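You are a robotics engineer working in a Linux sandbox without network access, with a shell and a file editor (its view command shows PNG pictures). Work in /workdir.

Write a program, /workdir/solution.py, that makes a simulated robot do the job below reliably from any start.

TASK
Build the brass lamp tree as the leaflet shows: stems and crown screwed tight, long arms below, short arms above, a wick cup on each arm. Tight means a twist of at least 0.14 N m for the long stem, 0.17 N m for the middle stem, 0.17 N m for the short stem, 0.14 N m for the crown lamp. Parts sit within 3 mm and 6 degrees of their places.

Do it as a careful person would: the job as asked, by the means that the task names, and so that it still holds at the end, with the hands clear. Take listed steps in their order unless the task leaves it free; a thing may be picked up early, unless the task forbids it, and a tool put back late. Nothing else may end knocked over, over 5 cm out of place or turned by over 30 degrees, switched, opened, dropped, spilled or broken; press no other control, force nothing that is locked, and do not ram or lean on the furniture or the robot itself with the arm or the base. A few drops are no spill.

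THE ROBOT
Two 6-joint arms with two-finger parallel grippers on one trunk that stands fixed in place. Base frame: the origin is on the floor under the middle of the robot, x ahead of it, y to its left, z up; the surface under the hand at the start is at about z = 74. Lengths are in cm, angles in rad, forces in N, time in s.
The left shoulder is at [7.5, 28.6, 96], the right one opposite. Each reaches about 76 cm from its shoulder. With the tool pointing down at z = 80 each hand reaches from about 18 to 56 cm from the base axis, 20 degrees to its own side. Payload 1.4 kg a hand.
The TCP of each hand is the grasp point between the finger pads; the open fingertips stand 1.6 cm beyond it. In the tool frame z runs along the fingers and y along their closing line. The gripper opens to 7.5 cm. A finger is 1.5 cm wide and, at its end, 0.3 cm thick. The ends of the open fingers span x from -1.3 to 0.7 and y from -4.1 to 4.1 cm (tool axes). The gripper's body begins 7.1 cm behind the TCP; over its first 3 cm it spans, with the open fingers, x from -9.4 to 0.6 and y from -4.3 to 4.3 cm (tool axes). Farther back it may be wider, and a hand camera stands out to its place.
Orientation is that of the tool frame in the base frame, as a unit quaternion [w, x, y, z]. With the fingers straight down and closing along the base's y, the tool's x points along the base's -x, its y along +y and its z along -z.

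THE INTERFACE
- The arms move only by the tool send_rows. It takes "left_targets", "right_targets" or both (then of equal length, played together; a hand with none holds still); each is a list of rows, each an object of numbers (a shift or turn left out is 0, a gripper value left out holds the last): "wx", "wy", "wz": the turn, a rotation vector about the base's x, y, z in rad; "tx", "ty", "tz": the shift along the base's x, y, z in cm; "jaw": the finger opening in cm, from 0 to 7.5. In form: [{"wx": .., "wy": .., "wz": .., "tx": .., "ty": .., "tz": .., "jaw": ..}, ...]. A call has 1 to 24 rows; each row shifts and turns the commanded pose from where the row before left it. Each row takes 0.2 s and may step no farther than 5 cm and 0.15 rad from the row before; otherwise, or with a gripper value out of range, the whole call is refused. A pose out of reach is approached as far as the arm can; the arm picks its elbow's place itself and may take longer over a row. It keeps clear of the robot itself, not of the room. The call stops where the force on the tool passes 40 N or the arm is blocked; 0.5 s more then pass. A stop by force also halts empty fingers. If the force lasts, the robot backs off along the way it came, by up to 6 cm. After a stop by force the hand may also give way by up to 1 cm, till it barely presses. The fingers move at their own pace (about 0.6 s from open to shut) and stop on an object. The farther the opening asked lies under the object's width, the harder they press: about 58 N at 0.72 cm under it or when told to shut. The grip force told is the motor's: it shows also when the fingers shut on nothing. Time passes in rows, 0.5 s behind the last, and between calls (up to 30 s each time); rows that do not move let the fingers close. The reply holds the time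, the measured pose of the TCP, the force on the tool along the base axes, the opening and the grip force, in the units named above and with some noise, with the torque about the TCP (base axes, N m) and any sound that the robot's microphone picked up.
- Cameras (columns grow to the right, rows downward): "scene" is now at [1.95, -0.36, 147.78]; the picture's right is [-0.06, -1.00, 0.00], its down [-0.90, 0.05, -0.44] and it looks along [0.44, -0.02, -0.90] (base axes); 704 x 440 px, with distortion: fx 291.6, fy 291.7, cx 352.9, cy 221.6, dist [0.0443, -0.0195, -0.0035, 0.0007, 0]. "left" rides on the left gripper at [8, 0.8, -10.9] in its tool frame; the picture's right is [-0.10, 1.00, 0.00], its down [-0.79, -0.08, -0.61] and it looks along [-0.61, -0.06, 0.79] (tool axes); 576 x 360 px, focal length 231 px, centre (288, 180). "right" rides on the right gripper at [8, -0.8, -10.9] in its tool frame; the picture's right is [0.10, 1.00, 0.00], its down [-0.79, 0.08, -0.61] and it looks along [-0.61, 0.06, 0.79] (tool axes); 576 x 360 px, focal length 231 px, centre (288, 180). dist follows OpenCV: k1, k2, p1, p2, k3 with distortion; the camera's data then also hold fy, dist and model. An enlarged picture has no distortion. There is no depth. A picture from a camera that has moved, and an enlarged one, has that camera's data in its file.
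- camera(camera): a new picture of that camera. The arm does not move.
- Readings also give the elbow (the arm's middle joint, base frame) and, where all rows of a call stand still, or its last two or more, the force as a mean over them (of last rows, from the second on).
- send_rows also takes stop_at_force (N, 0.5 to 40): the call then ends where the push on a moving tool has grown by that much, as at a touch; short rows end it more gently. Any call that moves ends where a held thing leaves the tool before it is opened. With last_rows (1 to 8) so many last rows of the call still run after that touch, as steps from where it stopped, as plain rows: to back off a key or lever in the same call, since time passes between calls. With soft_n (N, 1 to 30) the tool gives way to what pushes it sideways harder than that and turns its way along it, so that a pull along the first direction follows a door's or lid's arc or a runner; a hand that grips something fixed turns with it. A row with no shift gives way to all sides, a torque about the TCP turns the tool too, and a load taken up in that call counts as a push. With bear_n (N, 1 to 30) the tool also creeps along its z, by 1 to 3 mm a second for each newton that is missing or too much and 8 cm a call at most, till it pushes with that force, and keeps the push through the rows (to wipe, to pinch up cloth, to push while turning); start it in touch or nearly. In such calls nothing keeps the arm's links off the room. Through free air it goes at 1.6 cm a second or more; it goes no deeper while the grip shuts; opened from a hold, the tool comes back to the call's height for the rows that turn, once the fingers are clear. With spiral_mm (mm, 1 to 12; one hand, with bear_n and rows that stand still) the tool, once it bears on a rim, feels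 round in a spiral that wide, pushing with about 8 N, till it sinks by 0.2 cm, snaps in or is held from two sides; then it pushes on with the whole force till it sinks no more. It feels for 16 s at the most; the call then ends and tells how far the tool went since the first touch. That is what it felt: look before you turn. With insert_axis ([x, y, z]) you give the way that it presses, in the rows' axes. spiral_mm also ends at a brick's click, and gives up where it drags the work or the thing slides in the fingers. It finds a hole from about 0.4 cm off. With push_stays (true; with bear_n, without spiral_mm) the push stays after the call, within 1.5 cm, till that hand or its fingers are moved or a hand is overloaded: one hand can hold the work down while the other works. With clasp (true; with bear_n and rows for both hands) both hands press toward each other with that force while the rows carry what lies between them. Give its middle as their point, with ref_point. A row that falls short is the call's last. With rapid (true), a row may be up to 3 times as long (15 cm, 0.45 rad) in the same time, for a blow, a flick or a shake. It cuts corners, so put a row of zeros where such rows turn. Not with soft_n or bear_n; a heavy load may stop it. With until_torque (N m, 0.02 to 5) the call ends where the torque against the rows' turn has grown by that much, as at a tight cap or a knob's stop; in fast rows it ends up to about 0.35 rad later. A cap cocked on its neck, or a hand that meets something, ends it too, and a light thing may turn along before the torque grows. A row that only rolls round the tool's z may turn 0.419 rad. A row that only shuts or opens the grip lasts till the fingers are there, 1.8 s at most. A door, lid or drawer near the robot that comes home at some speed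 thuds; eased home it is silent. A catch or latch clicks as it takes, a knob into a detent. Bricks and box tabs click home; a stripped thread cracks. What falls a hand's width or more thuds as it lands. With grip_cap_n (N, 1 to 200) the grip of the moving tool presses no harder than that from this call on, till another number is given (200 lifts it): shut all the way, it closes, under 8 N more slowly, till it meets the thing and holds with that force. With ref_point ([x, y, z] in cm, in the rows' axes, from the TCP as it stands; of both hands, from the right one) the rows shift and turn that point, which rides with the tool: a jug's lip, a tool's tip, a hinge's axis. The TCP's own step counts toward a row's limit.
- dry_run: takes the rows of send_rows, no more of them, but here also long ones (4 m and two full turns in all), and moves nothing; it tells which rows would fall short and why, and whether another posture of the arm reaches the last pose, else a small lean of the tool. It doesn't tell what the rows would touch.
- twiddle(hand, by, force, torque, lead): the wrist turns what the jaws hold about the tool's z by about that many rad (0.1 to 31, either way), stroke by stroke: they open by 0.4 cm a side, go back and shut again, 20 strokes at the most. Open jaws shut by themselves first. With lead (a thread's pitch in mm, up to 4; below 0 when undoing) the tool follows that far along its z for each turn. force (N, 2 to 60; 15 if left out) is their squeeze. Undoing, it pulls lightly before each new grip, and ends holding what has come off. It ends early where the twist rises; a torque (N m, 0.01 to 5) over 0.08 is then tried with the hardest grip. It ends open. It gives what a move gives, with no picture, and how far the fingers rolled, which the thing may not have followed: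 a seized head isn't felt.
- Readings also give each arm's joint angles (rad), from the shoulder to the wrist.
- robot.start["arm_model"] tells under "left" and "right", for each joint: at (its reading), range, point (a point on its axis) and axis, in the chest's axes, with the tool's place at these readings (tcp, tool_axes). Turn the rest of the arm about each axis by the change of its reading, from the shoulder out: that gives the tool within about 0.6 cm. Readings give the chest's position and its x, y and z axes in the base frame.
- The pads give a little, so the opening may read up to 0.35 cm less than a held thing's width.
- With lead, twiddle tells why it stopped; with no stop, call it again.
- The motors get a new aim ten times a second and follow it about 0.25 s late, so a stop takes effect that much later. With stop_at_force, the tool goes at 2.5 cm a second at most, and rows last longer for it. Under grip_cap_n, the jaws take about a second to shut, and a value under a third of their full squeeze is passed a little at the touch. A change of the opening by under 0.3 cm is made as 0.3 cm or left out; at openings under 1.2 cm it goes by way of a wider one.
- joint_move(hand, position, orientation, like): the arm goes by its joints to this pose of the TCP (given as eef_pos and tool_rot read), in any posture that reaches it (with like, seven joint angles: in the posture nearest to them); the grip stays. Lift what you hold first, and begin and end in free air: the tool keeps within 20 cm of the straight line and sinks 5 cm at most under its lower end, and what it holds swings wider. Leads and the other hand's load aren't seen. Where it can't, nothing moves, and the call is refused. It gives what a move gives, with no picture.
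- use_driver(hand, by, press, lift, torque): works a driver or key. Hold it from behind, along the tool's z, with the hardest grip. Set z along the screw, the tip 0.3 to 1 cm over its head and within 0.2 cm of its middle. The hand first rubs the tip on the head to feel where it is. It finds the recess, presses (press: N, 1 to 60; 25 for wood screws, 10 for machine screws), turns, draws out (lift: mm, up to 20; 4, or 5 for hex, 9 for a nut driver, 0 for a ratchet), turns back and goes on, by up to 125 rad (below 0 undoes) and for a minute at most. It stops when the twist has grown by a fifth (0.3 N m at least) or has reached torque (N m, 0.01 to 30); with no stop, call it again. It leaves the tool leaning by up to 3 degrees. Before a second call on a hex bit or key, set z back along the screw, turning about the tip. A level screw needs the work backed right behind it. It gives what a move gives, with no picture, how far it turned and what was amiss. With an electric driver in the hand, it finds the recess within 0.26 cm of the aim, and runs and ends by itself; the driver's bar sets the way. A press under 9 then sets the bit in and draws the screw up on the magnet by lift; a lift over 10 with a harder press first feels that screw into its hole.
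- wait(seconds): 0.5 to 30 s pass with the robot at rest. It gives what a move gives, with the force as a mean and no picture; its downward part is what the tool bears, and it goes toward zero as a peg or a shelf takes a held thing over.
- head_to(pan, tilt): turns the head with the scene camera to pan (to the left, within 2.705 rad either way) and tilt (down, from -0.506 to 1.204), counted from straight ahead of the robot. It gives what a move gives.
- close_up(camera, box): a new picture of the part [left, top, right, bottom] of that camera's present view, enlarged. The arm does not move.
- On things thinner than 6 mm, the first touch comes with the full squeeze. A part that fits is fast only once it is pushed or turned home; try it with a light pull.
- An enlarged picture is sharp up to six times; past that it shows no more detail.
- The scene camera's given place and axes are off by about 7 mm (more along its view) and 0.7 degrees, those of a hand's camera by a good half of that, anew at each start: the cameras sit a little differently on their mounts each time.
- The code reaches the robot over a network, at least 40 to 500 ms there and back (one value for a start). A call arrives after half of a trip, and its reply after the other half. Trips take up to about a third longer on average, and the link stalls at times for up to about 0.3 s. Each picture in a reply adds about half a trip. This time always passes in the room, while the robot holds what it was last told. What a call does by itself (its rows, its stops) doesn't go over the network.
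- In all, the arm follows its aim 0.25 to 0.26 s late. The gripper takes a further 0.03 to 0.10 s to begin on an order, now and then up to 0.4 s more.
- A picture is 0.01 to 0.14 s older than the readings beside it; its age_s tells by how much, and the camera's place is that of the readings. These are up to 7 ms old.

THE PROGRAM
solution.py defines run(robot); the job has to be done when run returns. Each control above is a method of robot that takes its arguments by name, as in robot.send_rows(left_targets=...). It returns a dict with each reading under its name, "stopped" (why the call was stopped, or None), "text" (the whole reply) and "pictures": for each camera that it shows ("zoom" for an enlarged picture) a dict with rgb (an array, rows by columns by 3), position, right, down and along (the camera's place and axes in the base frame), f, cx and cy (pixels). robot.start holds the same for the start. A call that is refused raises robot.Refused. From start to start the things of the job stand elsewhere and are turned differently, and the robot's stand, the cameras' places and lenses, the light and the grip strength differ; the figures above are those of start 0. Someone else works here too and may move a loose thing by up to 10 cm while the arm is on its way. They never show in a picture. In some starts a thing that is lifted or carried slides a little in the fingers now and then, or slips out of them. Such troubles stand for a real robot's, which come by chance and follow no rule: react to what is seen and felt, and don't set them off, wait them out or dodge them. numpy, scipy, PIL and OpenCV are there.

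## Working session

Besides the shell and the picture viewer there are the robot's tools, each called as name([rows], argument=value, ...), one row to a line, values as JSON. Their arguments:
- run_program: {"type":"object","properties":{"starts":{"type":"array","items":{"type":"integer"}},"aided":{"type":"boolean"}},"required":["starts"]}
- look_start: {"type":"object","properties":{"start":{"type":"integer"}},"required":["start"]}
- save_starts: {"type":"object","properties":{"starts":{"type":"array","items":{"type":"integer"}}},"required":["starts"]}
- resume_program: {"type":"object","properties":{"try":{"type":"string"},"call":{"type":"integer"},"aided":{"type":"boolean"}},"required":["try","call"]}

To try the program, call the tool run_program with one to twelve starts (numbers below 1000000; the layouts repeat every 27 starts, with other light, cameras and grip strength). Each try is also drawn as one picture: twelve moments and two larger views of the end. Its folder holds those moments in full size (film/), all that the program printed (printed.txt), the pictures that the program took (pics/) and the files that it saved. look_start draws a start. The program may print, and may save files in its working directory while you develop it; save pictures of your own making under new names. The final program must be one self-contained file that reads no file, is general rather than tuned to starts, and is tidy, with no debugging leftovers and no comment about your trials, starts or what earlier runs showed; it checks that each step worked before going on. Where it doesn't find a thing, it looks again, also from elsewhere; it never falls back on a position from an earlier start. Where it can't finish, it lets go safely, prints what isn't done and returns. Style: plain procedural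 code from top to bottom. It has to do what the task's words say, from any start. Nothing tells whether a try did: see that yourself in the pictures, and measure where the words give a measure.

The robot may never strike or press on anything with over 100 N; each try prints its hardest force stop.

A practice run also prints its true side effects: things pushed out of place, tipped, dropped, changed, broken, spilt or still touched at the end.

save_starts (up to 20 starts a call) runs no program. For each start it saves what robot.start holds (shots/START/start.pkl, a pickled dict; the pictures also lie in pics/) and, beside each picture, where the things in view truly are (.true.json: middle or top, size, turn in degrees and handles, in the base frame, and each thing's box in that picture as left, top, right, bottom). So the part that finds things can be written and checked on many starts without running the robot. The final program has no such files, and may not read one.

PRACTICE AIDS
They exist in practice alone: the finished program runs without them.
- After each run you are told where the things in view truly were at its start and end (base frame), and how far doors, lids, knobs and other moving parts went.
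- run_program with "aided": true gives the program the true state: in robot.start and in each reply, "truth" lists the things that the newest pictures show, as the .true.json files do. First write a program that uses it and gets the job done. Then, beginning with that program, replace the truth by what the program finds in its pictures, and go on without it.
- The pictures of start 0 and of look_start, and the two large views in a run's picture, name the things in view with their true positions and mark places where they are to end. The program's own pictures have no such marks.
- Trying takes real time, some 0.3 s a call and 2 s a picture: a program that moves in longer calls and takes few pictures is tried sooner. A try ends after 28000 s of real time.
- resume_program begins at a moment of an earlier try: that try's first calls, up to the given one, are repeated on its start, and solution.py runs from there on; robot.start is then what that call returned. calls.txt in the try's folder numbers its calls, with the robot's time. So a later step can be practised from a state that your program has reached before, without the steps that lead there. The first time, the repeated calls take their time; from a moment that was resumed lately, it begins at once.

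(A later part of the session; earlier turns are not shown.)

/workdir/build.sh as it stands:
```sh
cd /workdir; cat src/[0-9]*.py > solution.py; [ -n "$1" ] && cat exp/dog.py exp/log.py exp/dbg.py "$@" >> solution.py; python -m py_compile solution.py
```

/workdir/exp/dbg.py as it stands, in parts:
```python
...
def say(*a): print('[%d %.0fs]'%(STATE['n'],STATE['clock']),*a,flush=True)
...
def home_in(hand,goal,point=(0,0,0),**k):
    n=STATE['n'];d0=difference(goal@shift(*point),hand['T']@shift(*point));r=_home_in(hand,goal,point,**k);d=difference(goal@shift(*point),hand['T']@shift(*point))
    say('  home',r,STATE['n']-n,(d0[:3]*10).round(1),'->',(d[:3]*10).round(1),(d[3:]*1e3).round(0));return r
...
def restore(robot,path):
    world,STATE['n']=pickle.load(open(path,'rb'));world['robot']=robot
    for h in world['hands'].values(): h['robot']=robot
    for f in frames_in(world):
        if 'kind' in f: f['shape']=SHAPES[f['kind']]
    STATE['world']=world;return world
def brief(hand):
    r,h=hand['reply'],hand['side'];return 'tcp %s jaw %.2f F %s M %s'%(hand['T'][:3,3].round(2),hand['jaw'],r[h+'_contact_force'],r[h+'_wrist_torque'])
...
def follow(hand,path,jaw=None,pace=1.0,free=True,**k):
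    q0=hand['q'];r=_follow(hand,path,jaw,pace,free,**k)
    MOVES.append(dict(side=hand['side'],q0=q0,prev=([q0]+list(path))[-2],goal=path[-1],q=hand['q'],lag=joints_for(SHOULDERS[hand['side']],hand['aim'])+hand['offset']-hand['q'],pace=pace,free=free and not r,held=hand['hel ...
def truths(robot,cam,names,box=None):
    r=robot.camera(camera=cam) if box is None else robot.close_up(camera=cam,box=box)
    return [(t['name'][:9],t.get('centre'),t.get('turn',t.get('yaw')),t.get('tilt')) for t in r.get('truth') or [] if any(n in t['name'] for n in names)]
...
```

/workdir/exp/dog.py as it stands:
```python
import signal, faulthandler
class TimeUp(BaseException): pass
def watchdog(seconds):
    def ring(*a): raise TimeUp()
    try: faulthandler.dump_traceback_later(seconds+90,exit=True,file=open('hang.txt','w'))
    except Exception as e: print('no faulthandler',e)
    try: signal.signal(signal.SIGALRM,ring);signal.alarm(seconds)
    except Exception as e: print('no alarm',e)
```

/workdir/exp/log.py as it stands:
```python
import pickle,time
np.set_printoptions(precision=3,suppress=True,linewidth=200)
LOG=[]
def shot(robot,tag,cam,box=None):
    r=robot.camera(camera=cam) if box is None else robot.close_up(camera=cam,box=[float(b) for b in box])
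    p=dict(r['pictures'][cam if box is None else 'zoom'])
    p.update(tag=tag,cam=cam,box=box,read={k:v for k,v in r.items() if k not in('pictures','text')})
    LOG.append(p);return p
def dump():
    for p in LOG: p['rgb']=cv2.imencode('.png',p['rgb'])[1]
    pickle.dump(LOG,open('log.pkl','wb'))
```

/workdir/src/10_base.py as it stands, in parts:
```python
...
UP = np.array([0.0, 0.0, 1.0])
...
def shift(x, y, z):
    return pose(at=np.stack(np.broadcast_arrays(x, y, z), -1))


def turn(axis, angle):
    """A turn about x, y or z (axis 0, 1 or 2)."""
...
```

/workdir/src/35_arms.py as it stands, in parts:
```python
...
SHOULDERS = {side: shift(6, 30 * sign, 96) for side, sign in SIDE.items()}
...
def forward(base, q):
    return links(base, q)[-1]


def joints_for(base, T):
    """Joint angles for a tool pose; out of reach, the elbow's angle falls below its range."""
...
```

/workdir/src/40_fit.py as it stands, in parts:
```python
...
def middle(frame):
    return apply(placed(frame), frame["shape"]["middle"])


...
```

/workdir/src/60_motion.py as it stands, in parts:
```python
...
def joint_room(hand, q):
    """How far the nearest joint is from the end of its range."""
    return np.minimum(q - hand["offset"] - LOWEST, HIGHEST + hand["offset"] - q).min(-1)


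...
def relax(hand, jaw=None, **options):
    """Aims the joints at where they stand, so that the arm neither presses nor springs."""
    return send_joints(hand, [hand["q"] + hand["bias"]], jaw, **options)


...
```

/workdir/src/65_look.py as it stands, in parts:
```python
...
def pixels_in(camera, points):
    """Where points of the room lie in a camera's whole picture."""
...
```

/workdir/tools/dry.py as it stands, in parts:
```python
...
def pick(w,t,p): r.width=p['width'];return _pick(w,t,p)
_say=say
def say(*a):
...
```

resume_program(try="015_start13", call=132, aided=true)

```text
start 13: the program ran to its end; ended at 428 s after 12 calls; force stops 0; side effects: wj lamp long is still touched; picture: runs/016_start13/film.png
truly, at the start (base frame, cm): lamp foot middle [48.7, 3.7, 76.4], turned 157.0 degrees; four-slot hub middle [33.9, 4.7, 74.9], turned 24.0 degrees; long lamp arm middle [67.5, 7.2, 75.4], turned 108.0 degrees; wick cup middle [42.9, -8.1, 75.4], turned -4.0 degrees; long lamp arm middle [65.1, -22.3, 75.4], turned 48.0 degrees; wick cup middle [79.0, -34.3, 75.4], turned -178.0 degrees; long lamp arm middle [61.2, -46.3, 75.4], turned -91.0 degrees; wick cup middle [35.8, -4.1, 75.4], turned -91.0 degrees; long lamp arm middle [33.0, -12.1, 75.4], turned -99.0 degrees; wick cup middle [41.1, -38.6, 75.4], turned -115.0 degrees; three-slot hub middle [65.6, 17.9, 74.9], turned -93.0 degrees; short lamp arm middle [52.0, -45.8, 75.2], turned -108.0 degrees; wick cup middle [68.6, -11.6, 75.4], turned -149.0 degrees; short lamp arm middle [55.2, -27.5, 75.4], turned -33.0 degrees; wick cup middle [45.2, -28.9, 75.4], turned 111.0 degrees; short lamp arm middle [38.9, -26.8, 75.2], turned -93.0 degrees
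truly, at the end (base frame, cm): lamp foot middle [34.3, 45.4, 76.4], turned -89.0 degrees; four-slot hub middle [33.9, 4.7, 74.9], turned 24.0 degrees; long lamp arm middle [67.5, 7.2, 75.4], turned 108.0 degrees; wick cup middle [42.9, -8.1, 75.4], turned -4.0 degrees; long lamp arm middle [65.1, -22.3, 75.4], turned 48.0 degrees; wick cup middle [79.0, -34.3, 75.4], turned -178.0 degrees; long lamp arm middle [61.2, -46.3, 75.4], turned -91.0 degrees; wick cup middle [35.8, -4.1, 75.4], turned -91.0 degrees; long lamp arm middle [33.0, -12.1, 75.4], turned -99.0 degrees; wick cup middle [41.1, -38.6, 75.4], turned -115.0 degrees; three-slot hub middle [65.6, 17.9, 74.9], turned -93.0 degrees; short lamp arm middle [52.0, -45.8, 75.2], turned -108.0 degrees; wick cup middle [68.6, -11.6, 75.4], turned -149.0 degrees; short lamp arm middle [55.2, -27.5, 75.4], turned -33.0 degrees; wick cup middle [45.2, -28.9, 75.4], turned 111.0 degrees; short lamp arm middle [38.9, -26.8, 75.2], turned -93.0 degrees
[{'name': 'long stem', 'centre': [34.3, 45.4, 82.9], 'size': [2.8, 2.8, 9.2], 'yaw': 137.0, 'tilt': 0, 'foot_top_z': [78.3, 87.5]}]
every row is in reach
[135 179s] ['fingers rolled: 3.002', 'strokes: 3'] tcp [35.14 45.98 84.72] jaw 3.37 F [6.6, 2.9, 0.3] M [-0.01, 0.07, 0.06]
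[136 179s] [('lamp foot', [34.3, 45.4, 76.4], -89.0, 0), ('long stem', [34.3, 45.4, 82.9], -32.0, 0)]
[137 242s] ['fingers rolled: 0.035', 'strokes: 2'] tcp [34.98 45.73 81.68] jaw 7.51 F [0.3, 0.2, 1.3] M [-0.05, -0.08, 0.03]
[138 242s] [('lamp foot', [34.3, 45.4, 76.4], -89.0, 0), ('long stem', [34.3, 45.4, 82.9], -32.0, 0)]
[139 308s] ['fingers rolled: 0.052', 'strokes: 3'] tcp [35.59 45.56 80.32] jaw 7.48 F [-2.3, -1.3, 1.9] M [-0.04, -0.1, -0.04]
[140 308s] [('lamp foot', [34.3, 45.4, 76.4], -89.0, 0), ('long stem', [34.3, 45.4, 82.9], -34.0, 0)]
[141 379s] ['fingers rolled: 0.052', 'strokes: 3'] tcp [35.22 45.32 80.46] jaw 7.51 F [-2.7, -1.3, 1.6] M [0.01, 0.06, 0.05]
[142 379s] [('lamp foot', [34.3, 45.4, 76.4], -89.0, 0), ('long stem', [34.3, 45.4, 82.9], -35.0, 0)]
[143 428s] STOPPED twiddle the grip shut on nothing
[143 428s] ['fingers rolled: 0.0', 'strokes: 0', 'stopped: the grip shut on nothing'] tcp [34.97 45.31 80.06] jaw 2.75 F [1.6, 0.5, 1.0] M [0.14, -0.2, -0.02]
[144 428s] [('lamp foot', [34.3, 45.4, 76.4], -89.0, 0), ('long stem', [34.3, 45.4, 82.8], -35.0, 0)]
[144 428s] cpu 1
```

```bash
cd /workdir && cat > exp/e8.py <<'E'
LIMIT=600
def trial(robot):
    world=restore(robot,'/workdir/runs/015_start13/w3.pkl');hand=world['hands']['left'];foot=world['tree'][0]
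    axis=foot['T'][:2,3];z=hand['T'][2,3]
    angles=np.arange(-2.4,2.4,.02)+np.arctan2(*(axis-hand['base'][:2,3])[::-1])
    def Q(z): 
        q=joints_for(hand['base'],shift(*axis,z)@turn(2,angles[::-1])@turn(1,np.pi));return q[joint_room(hand,q)>.04]
    def show(t): say(t,truths(robot,'left',('foot','long stem'))[-2:],brief(hand),'roll %.2f lag %s'%(hand['q'][5],((joints_for(SHOULDERS['left'],hand['aim'])+hand['offset']-hand['q'])*1e3).round(0)))
    for k in range(12):
        relax(hand,3.6);q=Q(z);back=q[q[:,5]<hand['q'][5]-.1][::15][::-1]
        follow(hand,list(back)+[q[0]]);home_in(hand,forward(hand['base'],q[2]),within=(.15,.15,.2),turned_within=.02);relax(hand,0,grip_cap_n=30)
        s=follow(hand,list(q[6::6]),free=False,until_torque=.15);show('stroke');z-=.07
        if s: break
    relax(hand,3.6);q=Q(z);back=q[q[:,5]<hand['q'][5]-.1][::15][::-1]
    follow(hand,list(back)+[q[0]]);home_in(hand,forward(hand['base'],q[2]),within=(.15,.15,.2),turned_within=.02);relax(hand,0,grip_cap_n=200)
    for k in range(3,60,4): follow(hand,[q[k]],free=False);show('step')
E
bash build.sh exp/e8.py
```

```text
(no output)
```

resume_program(try="015_start13", call=132, aided=true)

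```text
start 13: the program ran to its end; ended at 225 s after 53 calls; force stops 0; side effects: wj lamp long is still touched; picture: runs/017_start13/film.png
truly, at the start (base frame, cm): lamp foot middle [48.7, 3.7, 76.4], turned 157.0 degrees; four-slot hub middle [33.9, 4.7, 74.9], turned 24.0 degrees; long lamp arm middle [67.5, 7.2, 75.4], turned 108.0 degrees; wick cup middle [42.9, -8.1, 75.4], turned -4.0 degrees; long lamp arm middle [65.1, -22.3, 75.4], turned 48.0 degrees; wick cup middle [79.0, -34.3, 75.4], turned -178.0 degrees; long lamp arm middle [61.2, -46.3, 75.4], turned -91.0 degrees; wick cup middle [35.8, -4.1, 75.4], turned -91.0 degrees; long lamp arm middle [33.0, -12.1, 75.4], turned -99.0 degrees; wick cup middle [41.1, -38.6, 75.4], turned -115.0 degrees; three-slot hub middle [65.6, 17.9, 74.9], turned -93.0 degrees; short lamp arm middle [52.0, -45.8, 75.2], turned -108.0 degrees; wick cup middle [68.6, -11.6, 75.4], turned -149.0 degrees; short lamp arm middle [55.2, -27.5, 75.4], turned -33.0 degrees; wick cup middle [45.2, -28.9, 75.4], turned 111.0 degrees; short lamp arm middle [38.9, -26.8, 75.2], turned -93.0 degrees
truly, at the end (base frame, cm): lamp foot middle [34.3, 45.4, 76.4], turned -89.0 degrees; four-slot hub middle [33.9, 4.7, 74.9], turned 24.0 degrees; long lamp arm middle [67.5, 7.2, 75.4], turned 108.0 degrees; wick cup middle [42.9, -8.1, 75.4], turned -4.0 degrees; long lamp arm middle [65.1, -22.3, 75.4], turned 48.0 degrees; wick cup middle [79.0, -34.3, 75.4], turned -178.0 degrees; long lamp arm middle [61.2, -46.3, 75.4], turned -91.0 degrees; wick cup middle [35.8, -4.1, 75.4], turned -91.0 degrees; long lamp arm middle [33.0, -12.1, 75.4], turned -99.0 degrees; wick cup middle [41.1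, -38.6, 75.4], turned -115.0 degrees; three-slot hub middle [65.6, 17.9, 74.9], turned -93.0 degrees; short lamp arm middle [52.0, -45.8, 75.2], turned -108.0 degrees; wick cup middle [68.6, -11.6, 75.4], turned -149.0 degrees; short lamp arm middle [55.2, -27.5, 75.4], turned -33.0 degrees; wick cup middle [45.2, -28.9, 75.4], turned 111.0 degrees; short lamp arm middle [38.9, -26.8, 75.2], turned -93.0 degrees
F [-3.3, -3.5, -0.1] M [-0.26, 0.03, 0.08] roll -1.96 lag [  2.  22. -28.  18.  13.  68.]
[161 210s] step [('lamp foot', [34.3, 45.4, 76.4], -89.0, 0)] tcp [34.98 45.57 85.11] jaw 2.07 F [-5.2, -2.0, 0.5] M [-0.24, -0.02, 0.1] roll -1.88 lag [ -1.  21. -27.  18. -16.  71.]
[163 211s] step [('lamp foot', [34.3, 45.4, 76.4], -89.0, 0)] tcp [34.88 45.69 85.11] jaw 2.07 F [-3.6, -2.8, 0.4] M [-0.2, -0.05, 0.08] roll -1.79 lag [  5.  21. -25.  15.   7.  69.]
[165 213s] step [('lamp foot', [34.3, 45.4, 76.4], -89.0, 0)] tcp [34.91 45.67 85.12] jaw 2.07 F [-3.5, -3.7, 0.5] M [-0.02, 0.29, 0.08] roll -1.71 lag [  4.  22. -27.  19. -18.  68.]
[167 214s] step [('lamp foot', [34.3, 45.4, 76.4], -89.0, 0)] tcp [34.91 45.63 85.12] jaw 2.11 F [-1.8, -2.4, -0.9] M [-0.24, 0.35, 0.12] roll -1.63 lag [ -3.  23. -28.  19. -19.  69.]
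[169 215s] step [('lamp foot', [34.3, 45.4, 76.4], -89.0, 0)] tcp [34.95 45.54 85.13] jaw 2.07 F [-5.8, -4.4, -1.7] M [0.21, -0.17, 0.07] roll -1.55 lag [ -0.  21. -26.  17. -19.  63.]
[171 216s] step [('lamp foot', [34.3, 45.4, 76.4], -89.0, 0)] tcp [34.88 45.62 85.12] jaw 2.07 F [-4.2, -4.4, -1.5] M [0.02, 0.23, 0.08] roll -1.46 lag [  3.  23. -29.  21. -17.  58.]
[173 218s] step [('lamp foot', [34.3, 45.4, 76.4], -89.0, 0)] tcp [34.97 45.47 85.11] jaw 2.11 F [-5.4, -3.9, -0.5] M [0.31, -0.23, 0.11] roll -1.38 lag [ -8.  18. -23.  16.  -0.  58.]
[175 219s] step [('lamp foot', [34.3, 45.4, 76.4], -89.0, 0)] tcp [34.91 45.56 85.1 ] jaw 2.07 F [-5.0, -3.3, -0.1] M [0.13, 0.07, 0.07] roll -1.31 lag [ -3.  20. -26.  18.  13.  63.]
[177 220s] step [('lamp foot', [34.3, 45.4, 76.4], -89.0, 0)] tcp [34.96 45.46 85.11] jaw 2.07 F [-4.2, -2.4, -0.9] M [-0.06, 0.31, 0.07] roll -1.23 lag [-10.  19. -25.  18. -12.  60.]
[179 221s] step [('lamp foot', [34.3, 45.4, 76.4], -89.0, 0)] tcp [34.93 45.52 85.09] jaw 2.07 F [-4.9, -2.6, -0.2] M [0.08, -0.05, 0.07] roll -1.16 lag [-10.  19. -24.  17.  13.  62.]
[181 222s] step [('lamp foot', [34.3, 45.4, 76.4], -89.0, 0)] tcp [34.93 45.49 85.1 ] jaw 2.07 F [-4.6, -4.2, 0.0] M [0.1, 0.02, 0.1] roll -1.08 lag [-11.  18. -24.  17.   2.  62.]
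[183 224s] step [('lamp foot', [34.3, 45.4, 76.4], -89.0, 0)] tcp [34.91 45.51 85.1 ] jaw 2.07 F [-5.3, -3.8, 0.9] M [0.05, 0.03, 0.12] roll -1.01 lag [-10.  18. -23.  16.  14.  62.]
[185 225s] step [('lamp foot', [34.3, 45.4, 76.4], -89.0, 0)] tcp [35.   45.54 85.08] jaw 2.11 F [-6.0, -2.4, -0.1] M [0.01, 0.33, 0.13] roll -0.94 lag [-11.  20. -26.  -6.   1.  66.]
[185 225s] cpu 1
```

```bash
cd /workdir && head -24 runs/017*/printed.txt | cut -c1-250
```

```text
[136 169s]   home True 2 [-3.5 -4.1 -6.7] -> [-0.  -0.1  0.4] [ 5. -4.  9.]
[140 183s] stroke [('lamp foot', [34.3, 45.4, 76.4], -89.0, 0)] tcp [34.97 45.67 85.2 ] jaw 2.11 F [5.3, 2.2, -2.7] M [-0.11, -0.22, 0.08] roll 1.84 lag [  3. -30.   2.  -8.   7.  50.]
[147 199s]   home True 3 [-5.  -4.1 -4.6] -> [-0.1 -0.2 -0.9] [ 8. -1. -2.]
[149 201s] STOPPED send_rows stopped in row 4 (left hand): the torque grew by the amount asked; the commanded pose is now the measured one
[150 201s] stroke [('lamp foot', [34.3, 45.4, 76.4], -89.0, 0)] tcp [34.93 45.7  85.31] jaw 2.11 F [0.1, 0.0, 0.1] M [0.29, -0.18, -0.1] roll -1.98 lag [-0. -0.  0.  0. -0.  0.]
[154 206s]   home True 2 [-2.3 -4.  -3.6] -> [-0.5 -0.1  0.3] [4. 6. 3.]
[157 208s] step [('lamp foot', [34.3, 45.4, 76.4], -89.0, 0)] tcp [34.98 45.57 85.11] jaw 2.07 F [-3.5, -1.9, -0.2] M [-0.2, -0.07, 0.11] roll -2.03 lag [-12.  19. -25.  18.  20.  53.]
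[159 209s] step [('lamp foot', [34.3, 45.4, 76.4], -89.0, 0)] tcp [34.86 45.72 85.11] jaw 2.11 F [-3.3, -3.5, -0.1] M [-0.26, 0.03, 0.08] roll -1.96 lag [  2.  22. -28.  18.  13.  68.]
[161 210s] step [('lamp foot', [34.3, 45.4, 76.4], -89.0, 0)] tcp [34.98 45.57 85.11] jaw 2.07 F [-5.2, -2.0, 0.5] M [-0.24, -0.02, 0.1] roll -1.88 lag [ -1.  21. -27.  18. -16.  71.]
[163 211s] step [('lamp foot', [34.3, 45.4, 76.4], -89.0, 0)] tcp [34.88 45.69 85.11] jaw 2.07 F [-3.6, -2.8, 0.4] M [-0.2, -0.05, 0.08] roll -1.79 lag [  5.  21. -25.  15.   7.  69.]
[165 213s] step [('lamp foot', [34.3, 45.4, 76.4], -89.0, 0)] tcp [34.91 45.67 85.12] jaw 2.07 F [-3.5, -3.7, 0.5] M [-0.02, 0.29, 0.08] roll -1.71 lag [  4.  22. -27.  19. -18.  68.]
[167 214s] step [('lamp foot', [34.3, 45.4, 76.4], -89.0, 0)] tcp [34.91 45.63 85.12] jaw 2.11 F [-1.8, -2.4, -0.9] M [-0.24, 0.35, 0.12] roll -1.63 lag [ -3.  23. -28.  19. -19.  69.]
[169 215s] step [('lamp foot', [34.3, 45.4, 76.4], -89.0, 0)] tcp [34.95 45.54 85.13] jaw 2.07 F [-5.8, -4.4, -1.7] M [0.21, -0.17, 0.07] roll -1.55 lag [ -0.  21. -26.  17. -19.  63.]
[171 216s] step [('lamp foot', [34.3, 45.4, 76.4], -89.0, 0)] tcp [34.88 45.62 85.12] jaw 2.07 F [-4.2, -4.4, -1.5] M [0.02, 0.23, 0.08] roll -1.46 lag [  3.  23. -29.  21. -17.  58.]
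[173 218s] step [('lamp foot', [34.3, 45.4, 76.4], -89.0, 0)] tcp [34.97 45.47 85.11] jaw 2.11 F [-5.4, -3.9, -0.5] M [0.31, -0.23, 0.11] roll -1.38 lag [ -8.  18. -23.  16.  -0.  58.]
[175 219s] step [('lamp foot', [34.3, 45.4, 76.4], -89.0, 0)] tcp [34.91 45.56 85.1 ] jaw 2.07 F [-5.0, -3.3, -0.1] M [0.13, 0.07, 0.07] roll -1.31 lag [ -3.  20. -26.  18.  13.  63.]
[177 220s] step [('lamp foot', [34.3, 45.4, 76.4], -89.0, 0)] tcp [34.96 45.46 85.11] jaw 2.07 F [-4.2, -2.4, -0.9] M [-0.06, 0.31, 0.07] roll -1.23 lag [-10.  19. -25.  18. -12.  60.]
[179 221s] step [('lamp foot', [34.3, 45.4, 76.4], -89.0, 0)] tcp [34.93 45.52 85.09] jaw 2.07 F [-4.9, -2.6, -0.2] M [0.08, -0.05, 0.07] roll -1.16 lag [-10.  19. -24.  17.  13.  62.]
[181 222s] step [('lamp foot', [34.3, 45.4, 76.4], -89.0, 0)] tcp [34.93 45.49 85.1 ] jaw 2.07 F [-4.6, -4.2, 0.0] M [0.1, 0.02, 0.1] roll -1.08 lag [-11.  18. -24.  17.   2.  62.]
[183 224s] step [('lamp foot', [34.3, 45.4, 76.4], -89.0, 0)] tcp [34.91 45.51 85.1 ] jaw 2.07 F [-5.3, -3.8, 0.9] M [0.05, 0.03, 0.12] roll -1.01 lag [-10.  18. -23.  16.  14.  62.]
[185 225s] step [('lamp foot', [34.3, 45.4, 76.4], -89.0, 0)] tcp [35.   45.54 85.08] jaw 2.11 F [-6.0, -2.4, -0.1] M [0.01, 0.33, 0.13] roll -0.94 lag [-11.  20. -26.  -6.   1.  66.]
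[185 225s] cpu 1
```

```bash
cd /workdir && cat >> exp/dbg.py <<'E'
def true_of(world,point,names):
    c=pixels_in(world['scene'],point);r=world['robot'].close_up(camera='scene',box=[c[0]-56,c[1]-35,c[0]+56,c[1]+35])
    return [(t['name'][:9],t['foot_top_z'],t['yaw'],t['tilt']) for t in r.get('truth') or [] if any(n in t['name'] for n in names)]
def lagof(hand): return ((joints_for(SHOULDERS[hand['side']],hand['aim'])+hand['offset']-hand['q'])*1e3).round(0)
E
sed -i 's/^def say(\*a): print(\(.*\),flush=True)/OUT=open("log.txt","w")\ndef say(*a): print(\1,flush=True,file=OUT)/' exp/dbg.py
sed -i 's/^_say=say/_say=say;OUT=sys.stdout/' tools/dry.py
cat > exp/e8.py <<'E'
LIMIT=600
def trial(robot):
    world=restore(robot,'/workdir/runs/015_start13/w3.pkl');hand=world['hands']['left'];foot=world['tree'][0]
    axis=foot['T'][:2,3];z=hand['T'][2,3]
    angles=np.arange(-2.4,2.4,.02)+np.arctan2(*(axis-hand['base'][:2,3])[::-1])
    def Q(z): 
        q=joints_for(hand['base'],shift(*axis,z)@turn(2,angles[::-1])@turn(1,np.pi));return q[joint_room(hand,q)>.08]
    def show(t): say(t,true_of(world,middle(foot)+4*UP,('foot','long stem')),'z %.2f'%hand['T'][2,3],hand['reply']['left_grip_force'],hand['reply']['left_wrist_torque'][2],'roll %.2f'%hand['q'][5],lagof(hand))
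    for k in range(7):
        relax(hand,3.6);q=Q(z);back=q[q[:,5]<hand['q'][5]-.1][::15][::-1]
        follow(hand,list(back)+[q[0]]);show('open');relax(hand,0,grip_cap_n=(200,200,10,20,200,200,200)[k])
        for part in np.array_split(q[6::6],3): follow(hand,list(part),free=False,carrying=False);show('stroke')
        z-=.07
E
bash build.sh exp/e8.py
```

```text
(no output)
```

resume_program(try="015_start13", call=132, aided=true)

```text
start 13: the program ran to its end; ended at 334 s after 82 calls; force stops 0; side effects: wj lamp long is still touched; picture: runs/018_start13/film.png
truly, at the start (base frame, cm): lamp foot middle [48.7, 3.7, 76.4], turned 157.0 degrees; four-slot hub middle [33.9, 4.7, 74.9], turned 24.0 degrees; long lamp arm middle [67.5, 7.2, 75.4], turned 108.0 degrees; wick cup middle [42.9, -8.1, 75.4], turned -4.0 degrees; long lamp arm middle [65.1, -22.3, 75.4], turned 48.0 degrees; wick cup middle [79.0, -34.3, 75.4], turned -178.0 degrees; long lamp arm middle [61.2, -46.3, 75.4], turned -91.0 degrees; wick cup middle [35.8, -4.1, 75.4], turned -91.0 degrees; long lamp arm middle [33.0, -12.1, 75.4], turned -99.0 degrees; wick cup middle [41.1, -38.6, 75.4], turned -115.0 degrees; three-slot hub middle [65.6, 17.9, 74.9], turned -93.0 degrees; short lamp arm middle [52.0, -45.8, 75.2], turned -108.0 degrees; wick cup middle [68.6, -11.6, 75.4], turned -149.0 degrees; short lamp arm middle [55.2, -27.5, 75.4], turned -33.0 degrees; wick cup middle [45.2, -28.9, 75.4], turned 111.0 degrees; short lamp arm middle [38.9, -26.8, 75.2], turned -93.0 degrees
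truly, at the end (base frame, cm): lamp foot middle [34.3, 45.4, 76.4], turned -89.0 degrees; four-slot hub middle [33.9, 4.7, 74.9], turned 24.0 degrees; long lamp arm middle [67.5, 7.2, 75.4], turned 108.0 degrees; wick cup middle [42.9, -8.1, 75.4], turned -4.0 degrees; long lamp arm middle [65.1, -22.3, 75.4], turned 48.0 degrees; wick cup middle [79.0, -34.3, 75.4], turned -178.0 degrees; long lamp arm middle [61.2, -46.3, 75.4], turned -91.0 degrees; wick cup middle [35.8, -4.1, 75.4], turned -91.0 degrees; long lamp arm middle [33.0, -12.1, 75.4], turned -99.0 degrees; wick cup middle [41.1, -38.6, 75.4], turned -115.0 degrees; three-slot hub middle [65.6, 17.9, 74.9], turned -93.0 degrees; short lamp arm middle [52.0, -45.8, 75.2], turned -108.0 degrees; wick cup middle [68.6, -11.6, 75.4], turned -149.0 degrees; short lamp arm middle [55.2, -27.5, 75.4], turned -33.0 degrees; wick cup middle [45.2, -28.9, 75.4], turned 111.0 degrees; short lamp arm middle [38.9, -26.8, 75.2], turned -93.0 degrees
```

```bash
cd /workdir && cat runs/018*/log.txt | cut -c1-250
```

```text
[135 166s] open [('lamp foot', [74.0, 78.8], -89.0, 0)] z 85.84 0.1 -0.1 roll -2.02 [ -4.  -6.   4.  -5.  -9. -19.]
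[138 171s] stroke [('lamp foot', [74.0, 78.8], -89.0, 0)] z 85.75 49.4 0.09 roll -0.67 [ -8.  26. -17.  -5.   0.  45.]
[140 175s] stroke [('lamp foot', [74.0, 78.8], -89.0, 0)] z 85.73 49.5 0.09 roll 0.50 [ -9. -17.  11. -26.  -2.  46.]
[142 179s] stroke [('lamp foot', [74.0, 78.8], -89.0, 0)] z 85.67 49.5 0.08 roll 1.76 [  0. -17.   9. -18.  -1.  43.]
[147 192s] open [('lamp foot', [74.0, 78.8], -89.0, 0)] z 85.80 0.0 -0.03 roll -2.03 [-3. -4.  3. -1. -3. -6.]
[150 196s] stroke [('lamp foot', [74.0, 78.8], -89.0, 0)] z 85.68 50.4 0.07 roll -0.67 [ -8.  25. -16.  -9.   4.  46.]
[152 200s] stroke [('lamp foot', [74.0, 78.8], -89.0, 0)] z 85.68 50.2 0.08 roll 0.50 [-10. -13.   6. -24.  -3.  42.]
[154 204s] stroke [('lamp foot', [74.0, 78.8], -89.0, 0)] z 85.62 49.8 0.09 roll 1.77 [  3. -14.   4. -11.  -7.  38.]
[159 217s] open [('lamp foot', [74.0, 78.8], -89.0, 0)] z 85.63 0.0 0.0 roll -2.03 [-7. -8.  5. -3. -8. -6.]
[162 223s] stroke [('lamp foot', [74.0, 78.8], -89.0, 0)] z 85.52 10.5 0.11 roll -0.67 [-10.  27. -21.   1.   2.  43.]
[164 226s] stroke [('lamp foot', [74.0, 78.8], -89.0, 0)] z 85.51 10.5 0.09 roll 0.50 [ -9. -15.   6. -18.  -0.  44.]
[166 230s] stroke [('lamp foot', [74.0, 78.8], -89.0, 0)] z 85.45 10.4 0.16 roll 1.76 [  1. -15.   2.  -9.   0.  42.]
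[171 244s] open [('lamp foot', [74.0, 78.8], -89.0, 0)] z 85.62 0.1 0.05 roll -2.03 [ -8.  -5.   3.  -1.  -6. -11.]
[174 249s] stroke [('lamp foot', [74.0, 78.8], -89.0, 0)] z 85.50 19.8 0.08 roll -0.66 [-13.  19.  -9. -11.  10.  37.]
[176 253s] stroke [('lamp foot', [74.0, 78.8], -89.0, 0)] z 85.48 19.5 0.09 roll 0.51 [-11. -15.   7. -21.   2.  40.]
[178 256s] stroke [('lamp foot', [74.0, 78.8], -89.0, 0)] z 85.41 19.5 0.09 roll 1.76 [ -1. -12.   0.  -6.   1.  43.]
[183 270s] open [('lamp foot', [74.0, 78.8], -89.0, 0)] z 85.46 0.1 -0.02 roll -2.03 [-11.  -5.  -1.   1.  -5. -14.]
[186 275s] stroke [('lamp foot', [74.0, 78.8], -89.0, 0)] z 85.36 49.5 0.09 roll -0.67 [-10.  16.  -7. -11.   3.  41.]
[188 278s] stroke [('lamp foot', [74.0, 78.8], -89.0, 0)] z 85.35 50.4 0.13 roll 0.50 [ -8. -19.  10. -21.  -3.  46.]
[190 282s] stroke [('lamp foot', [74.0, 78.8], -89.0, 0)] z 85.30 50.0 0.11 roll 1.76 [ -1. -19.   9. -17.   4.  40.]
[195 295s] open [('lamp foot', [74.0, 78.8], -89.0, 0)] z 85.21 0.1 -0.02 roll -2.03 [ -8.  -5. -10.  11.  -7.  -9.]
[198 300s] stroke [('lamp foot', [74.0, 78.8], -89.0, 0)] z 85.15 49.9 0.11 roll -0.67 [-11.  16. -13.  -1.   2.  42.]
[200 304s] stroke [('lamp foot', [74.0, 78.8], -89.0, 0)] z 85.12 49.7 0.1 roll 0.50 [ -9. -22.   8. -15.   2.  42.]
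[202 308s] stroke [('lamp foot', [74.0, 78.8], -89.0, 0)] z 85.09 49.7 0.08 roll 1.76 [ -1. -23.   7. -13.   6.  43.]
[207 321s] open [('lamp foot', [74.0, 78.8], -89.0, 0)] z 85.19 0.1 -0.05 roll -2.03 [-10. -11.   2.   4.  -7. -14.]
[210 326s] stroke [('lamp foot', [74.0, 78.8], -89.0, 0)] z 85.08 50.0 0.46 roll -0.69 [-19.  17. -16.   0.  11.  65.]
[212 330s] stroke [('lamp foot', [74.0, 78.8], -89.0, 0)] z 85.04 50.5 0.31 roll 0.47 [-15. -24.   9. -19.   0.  73.]
[214 334s] stroke [('lamp foot', [74.0, 78.8], -89.0, 0)] z 85.02 50.1 0.45 roll 1.73 [ -4. -14.  -4.   6.  10.  71.]
[214 334s] cpu 1
```

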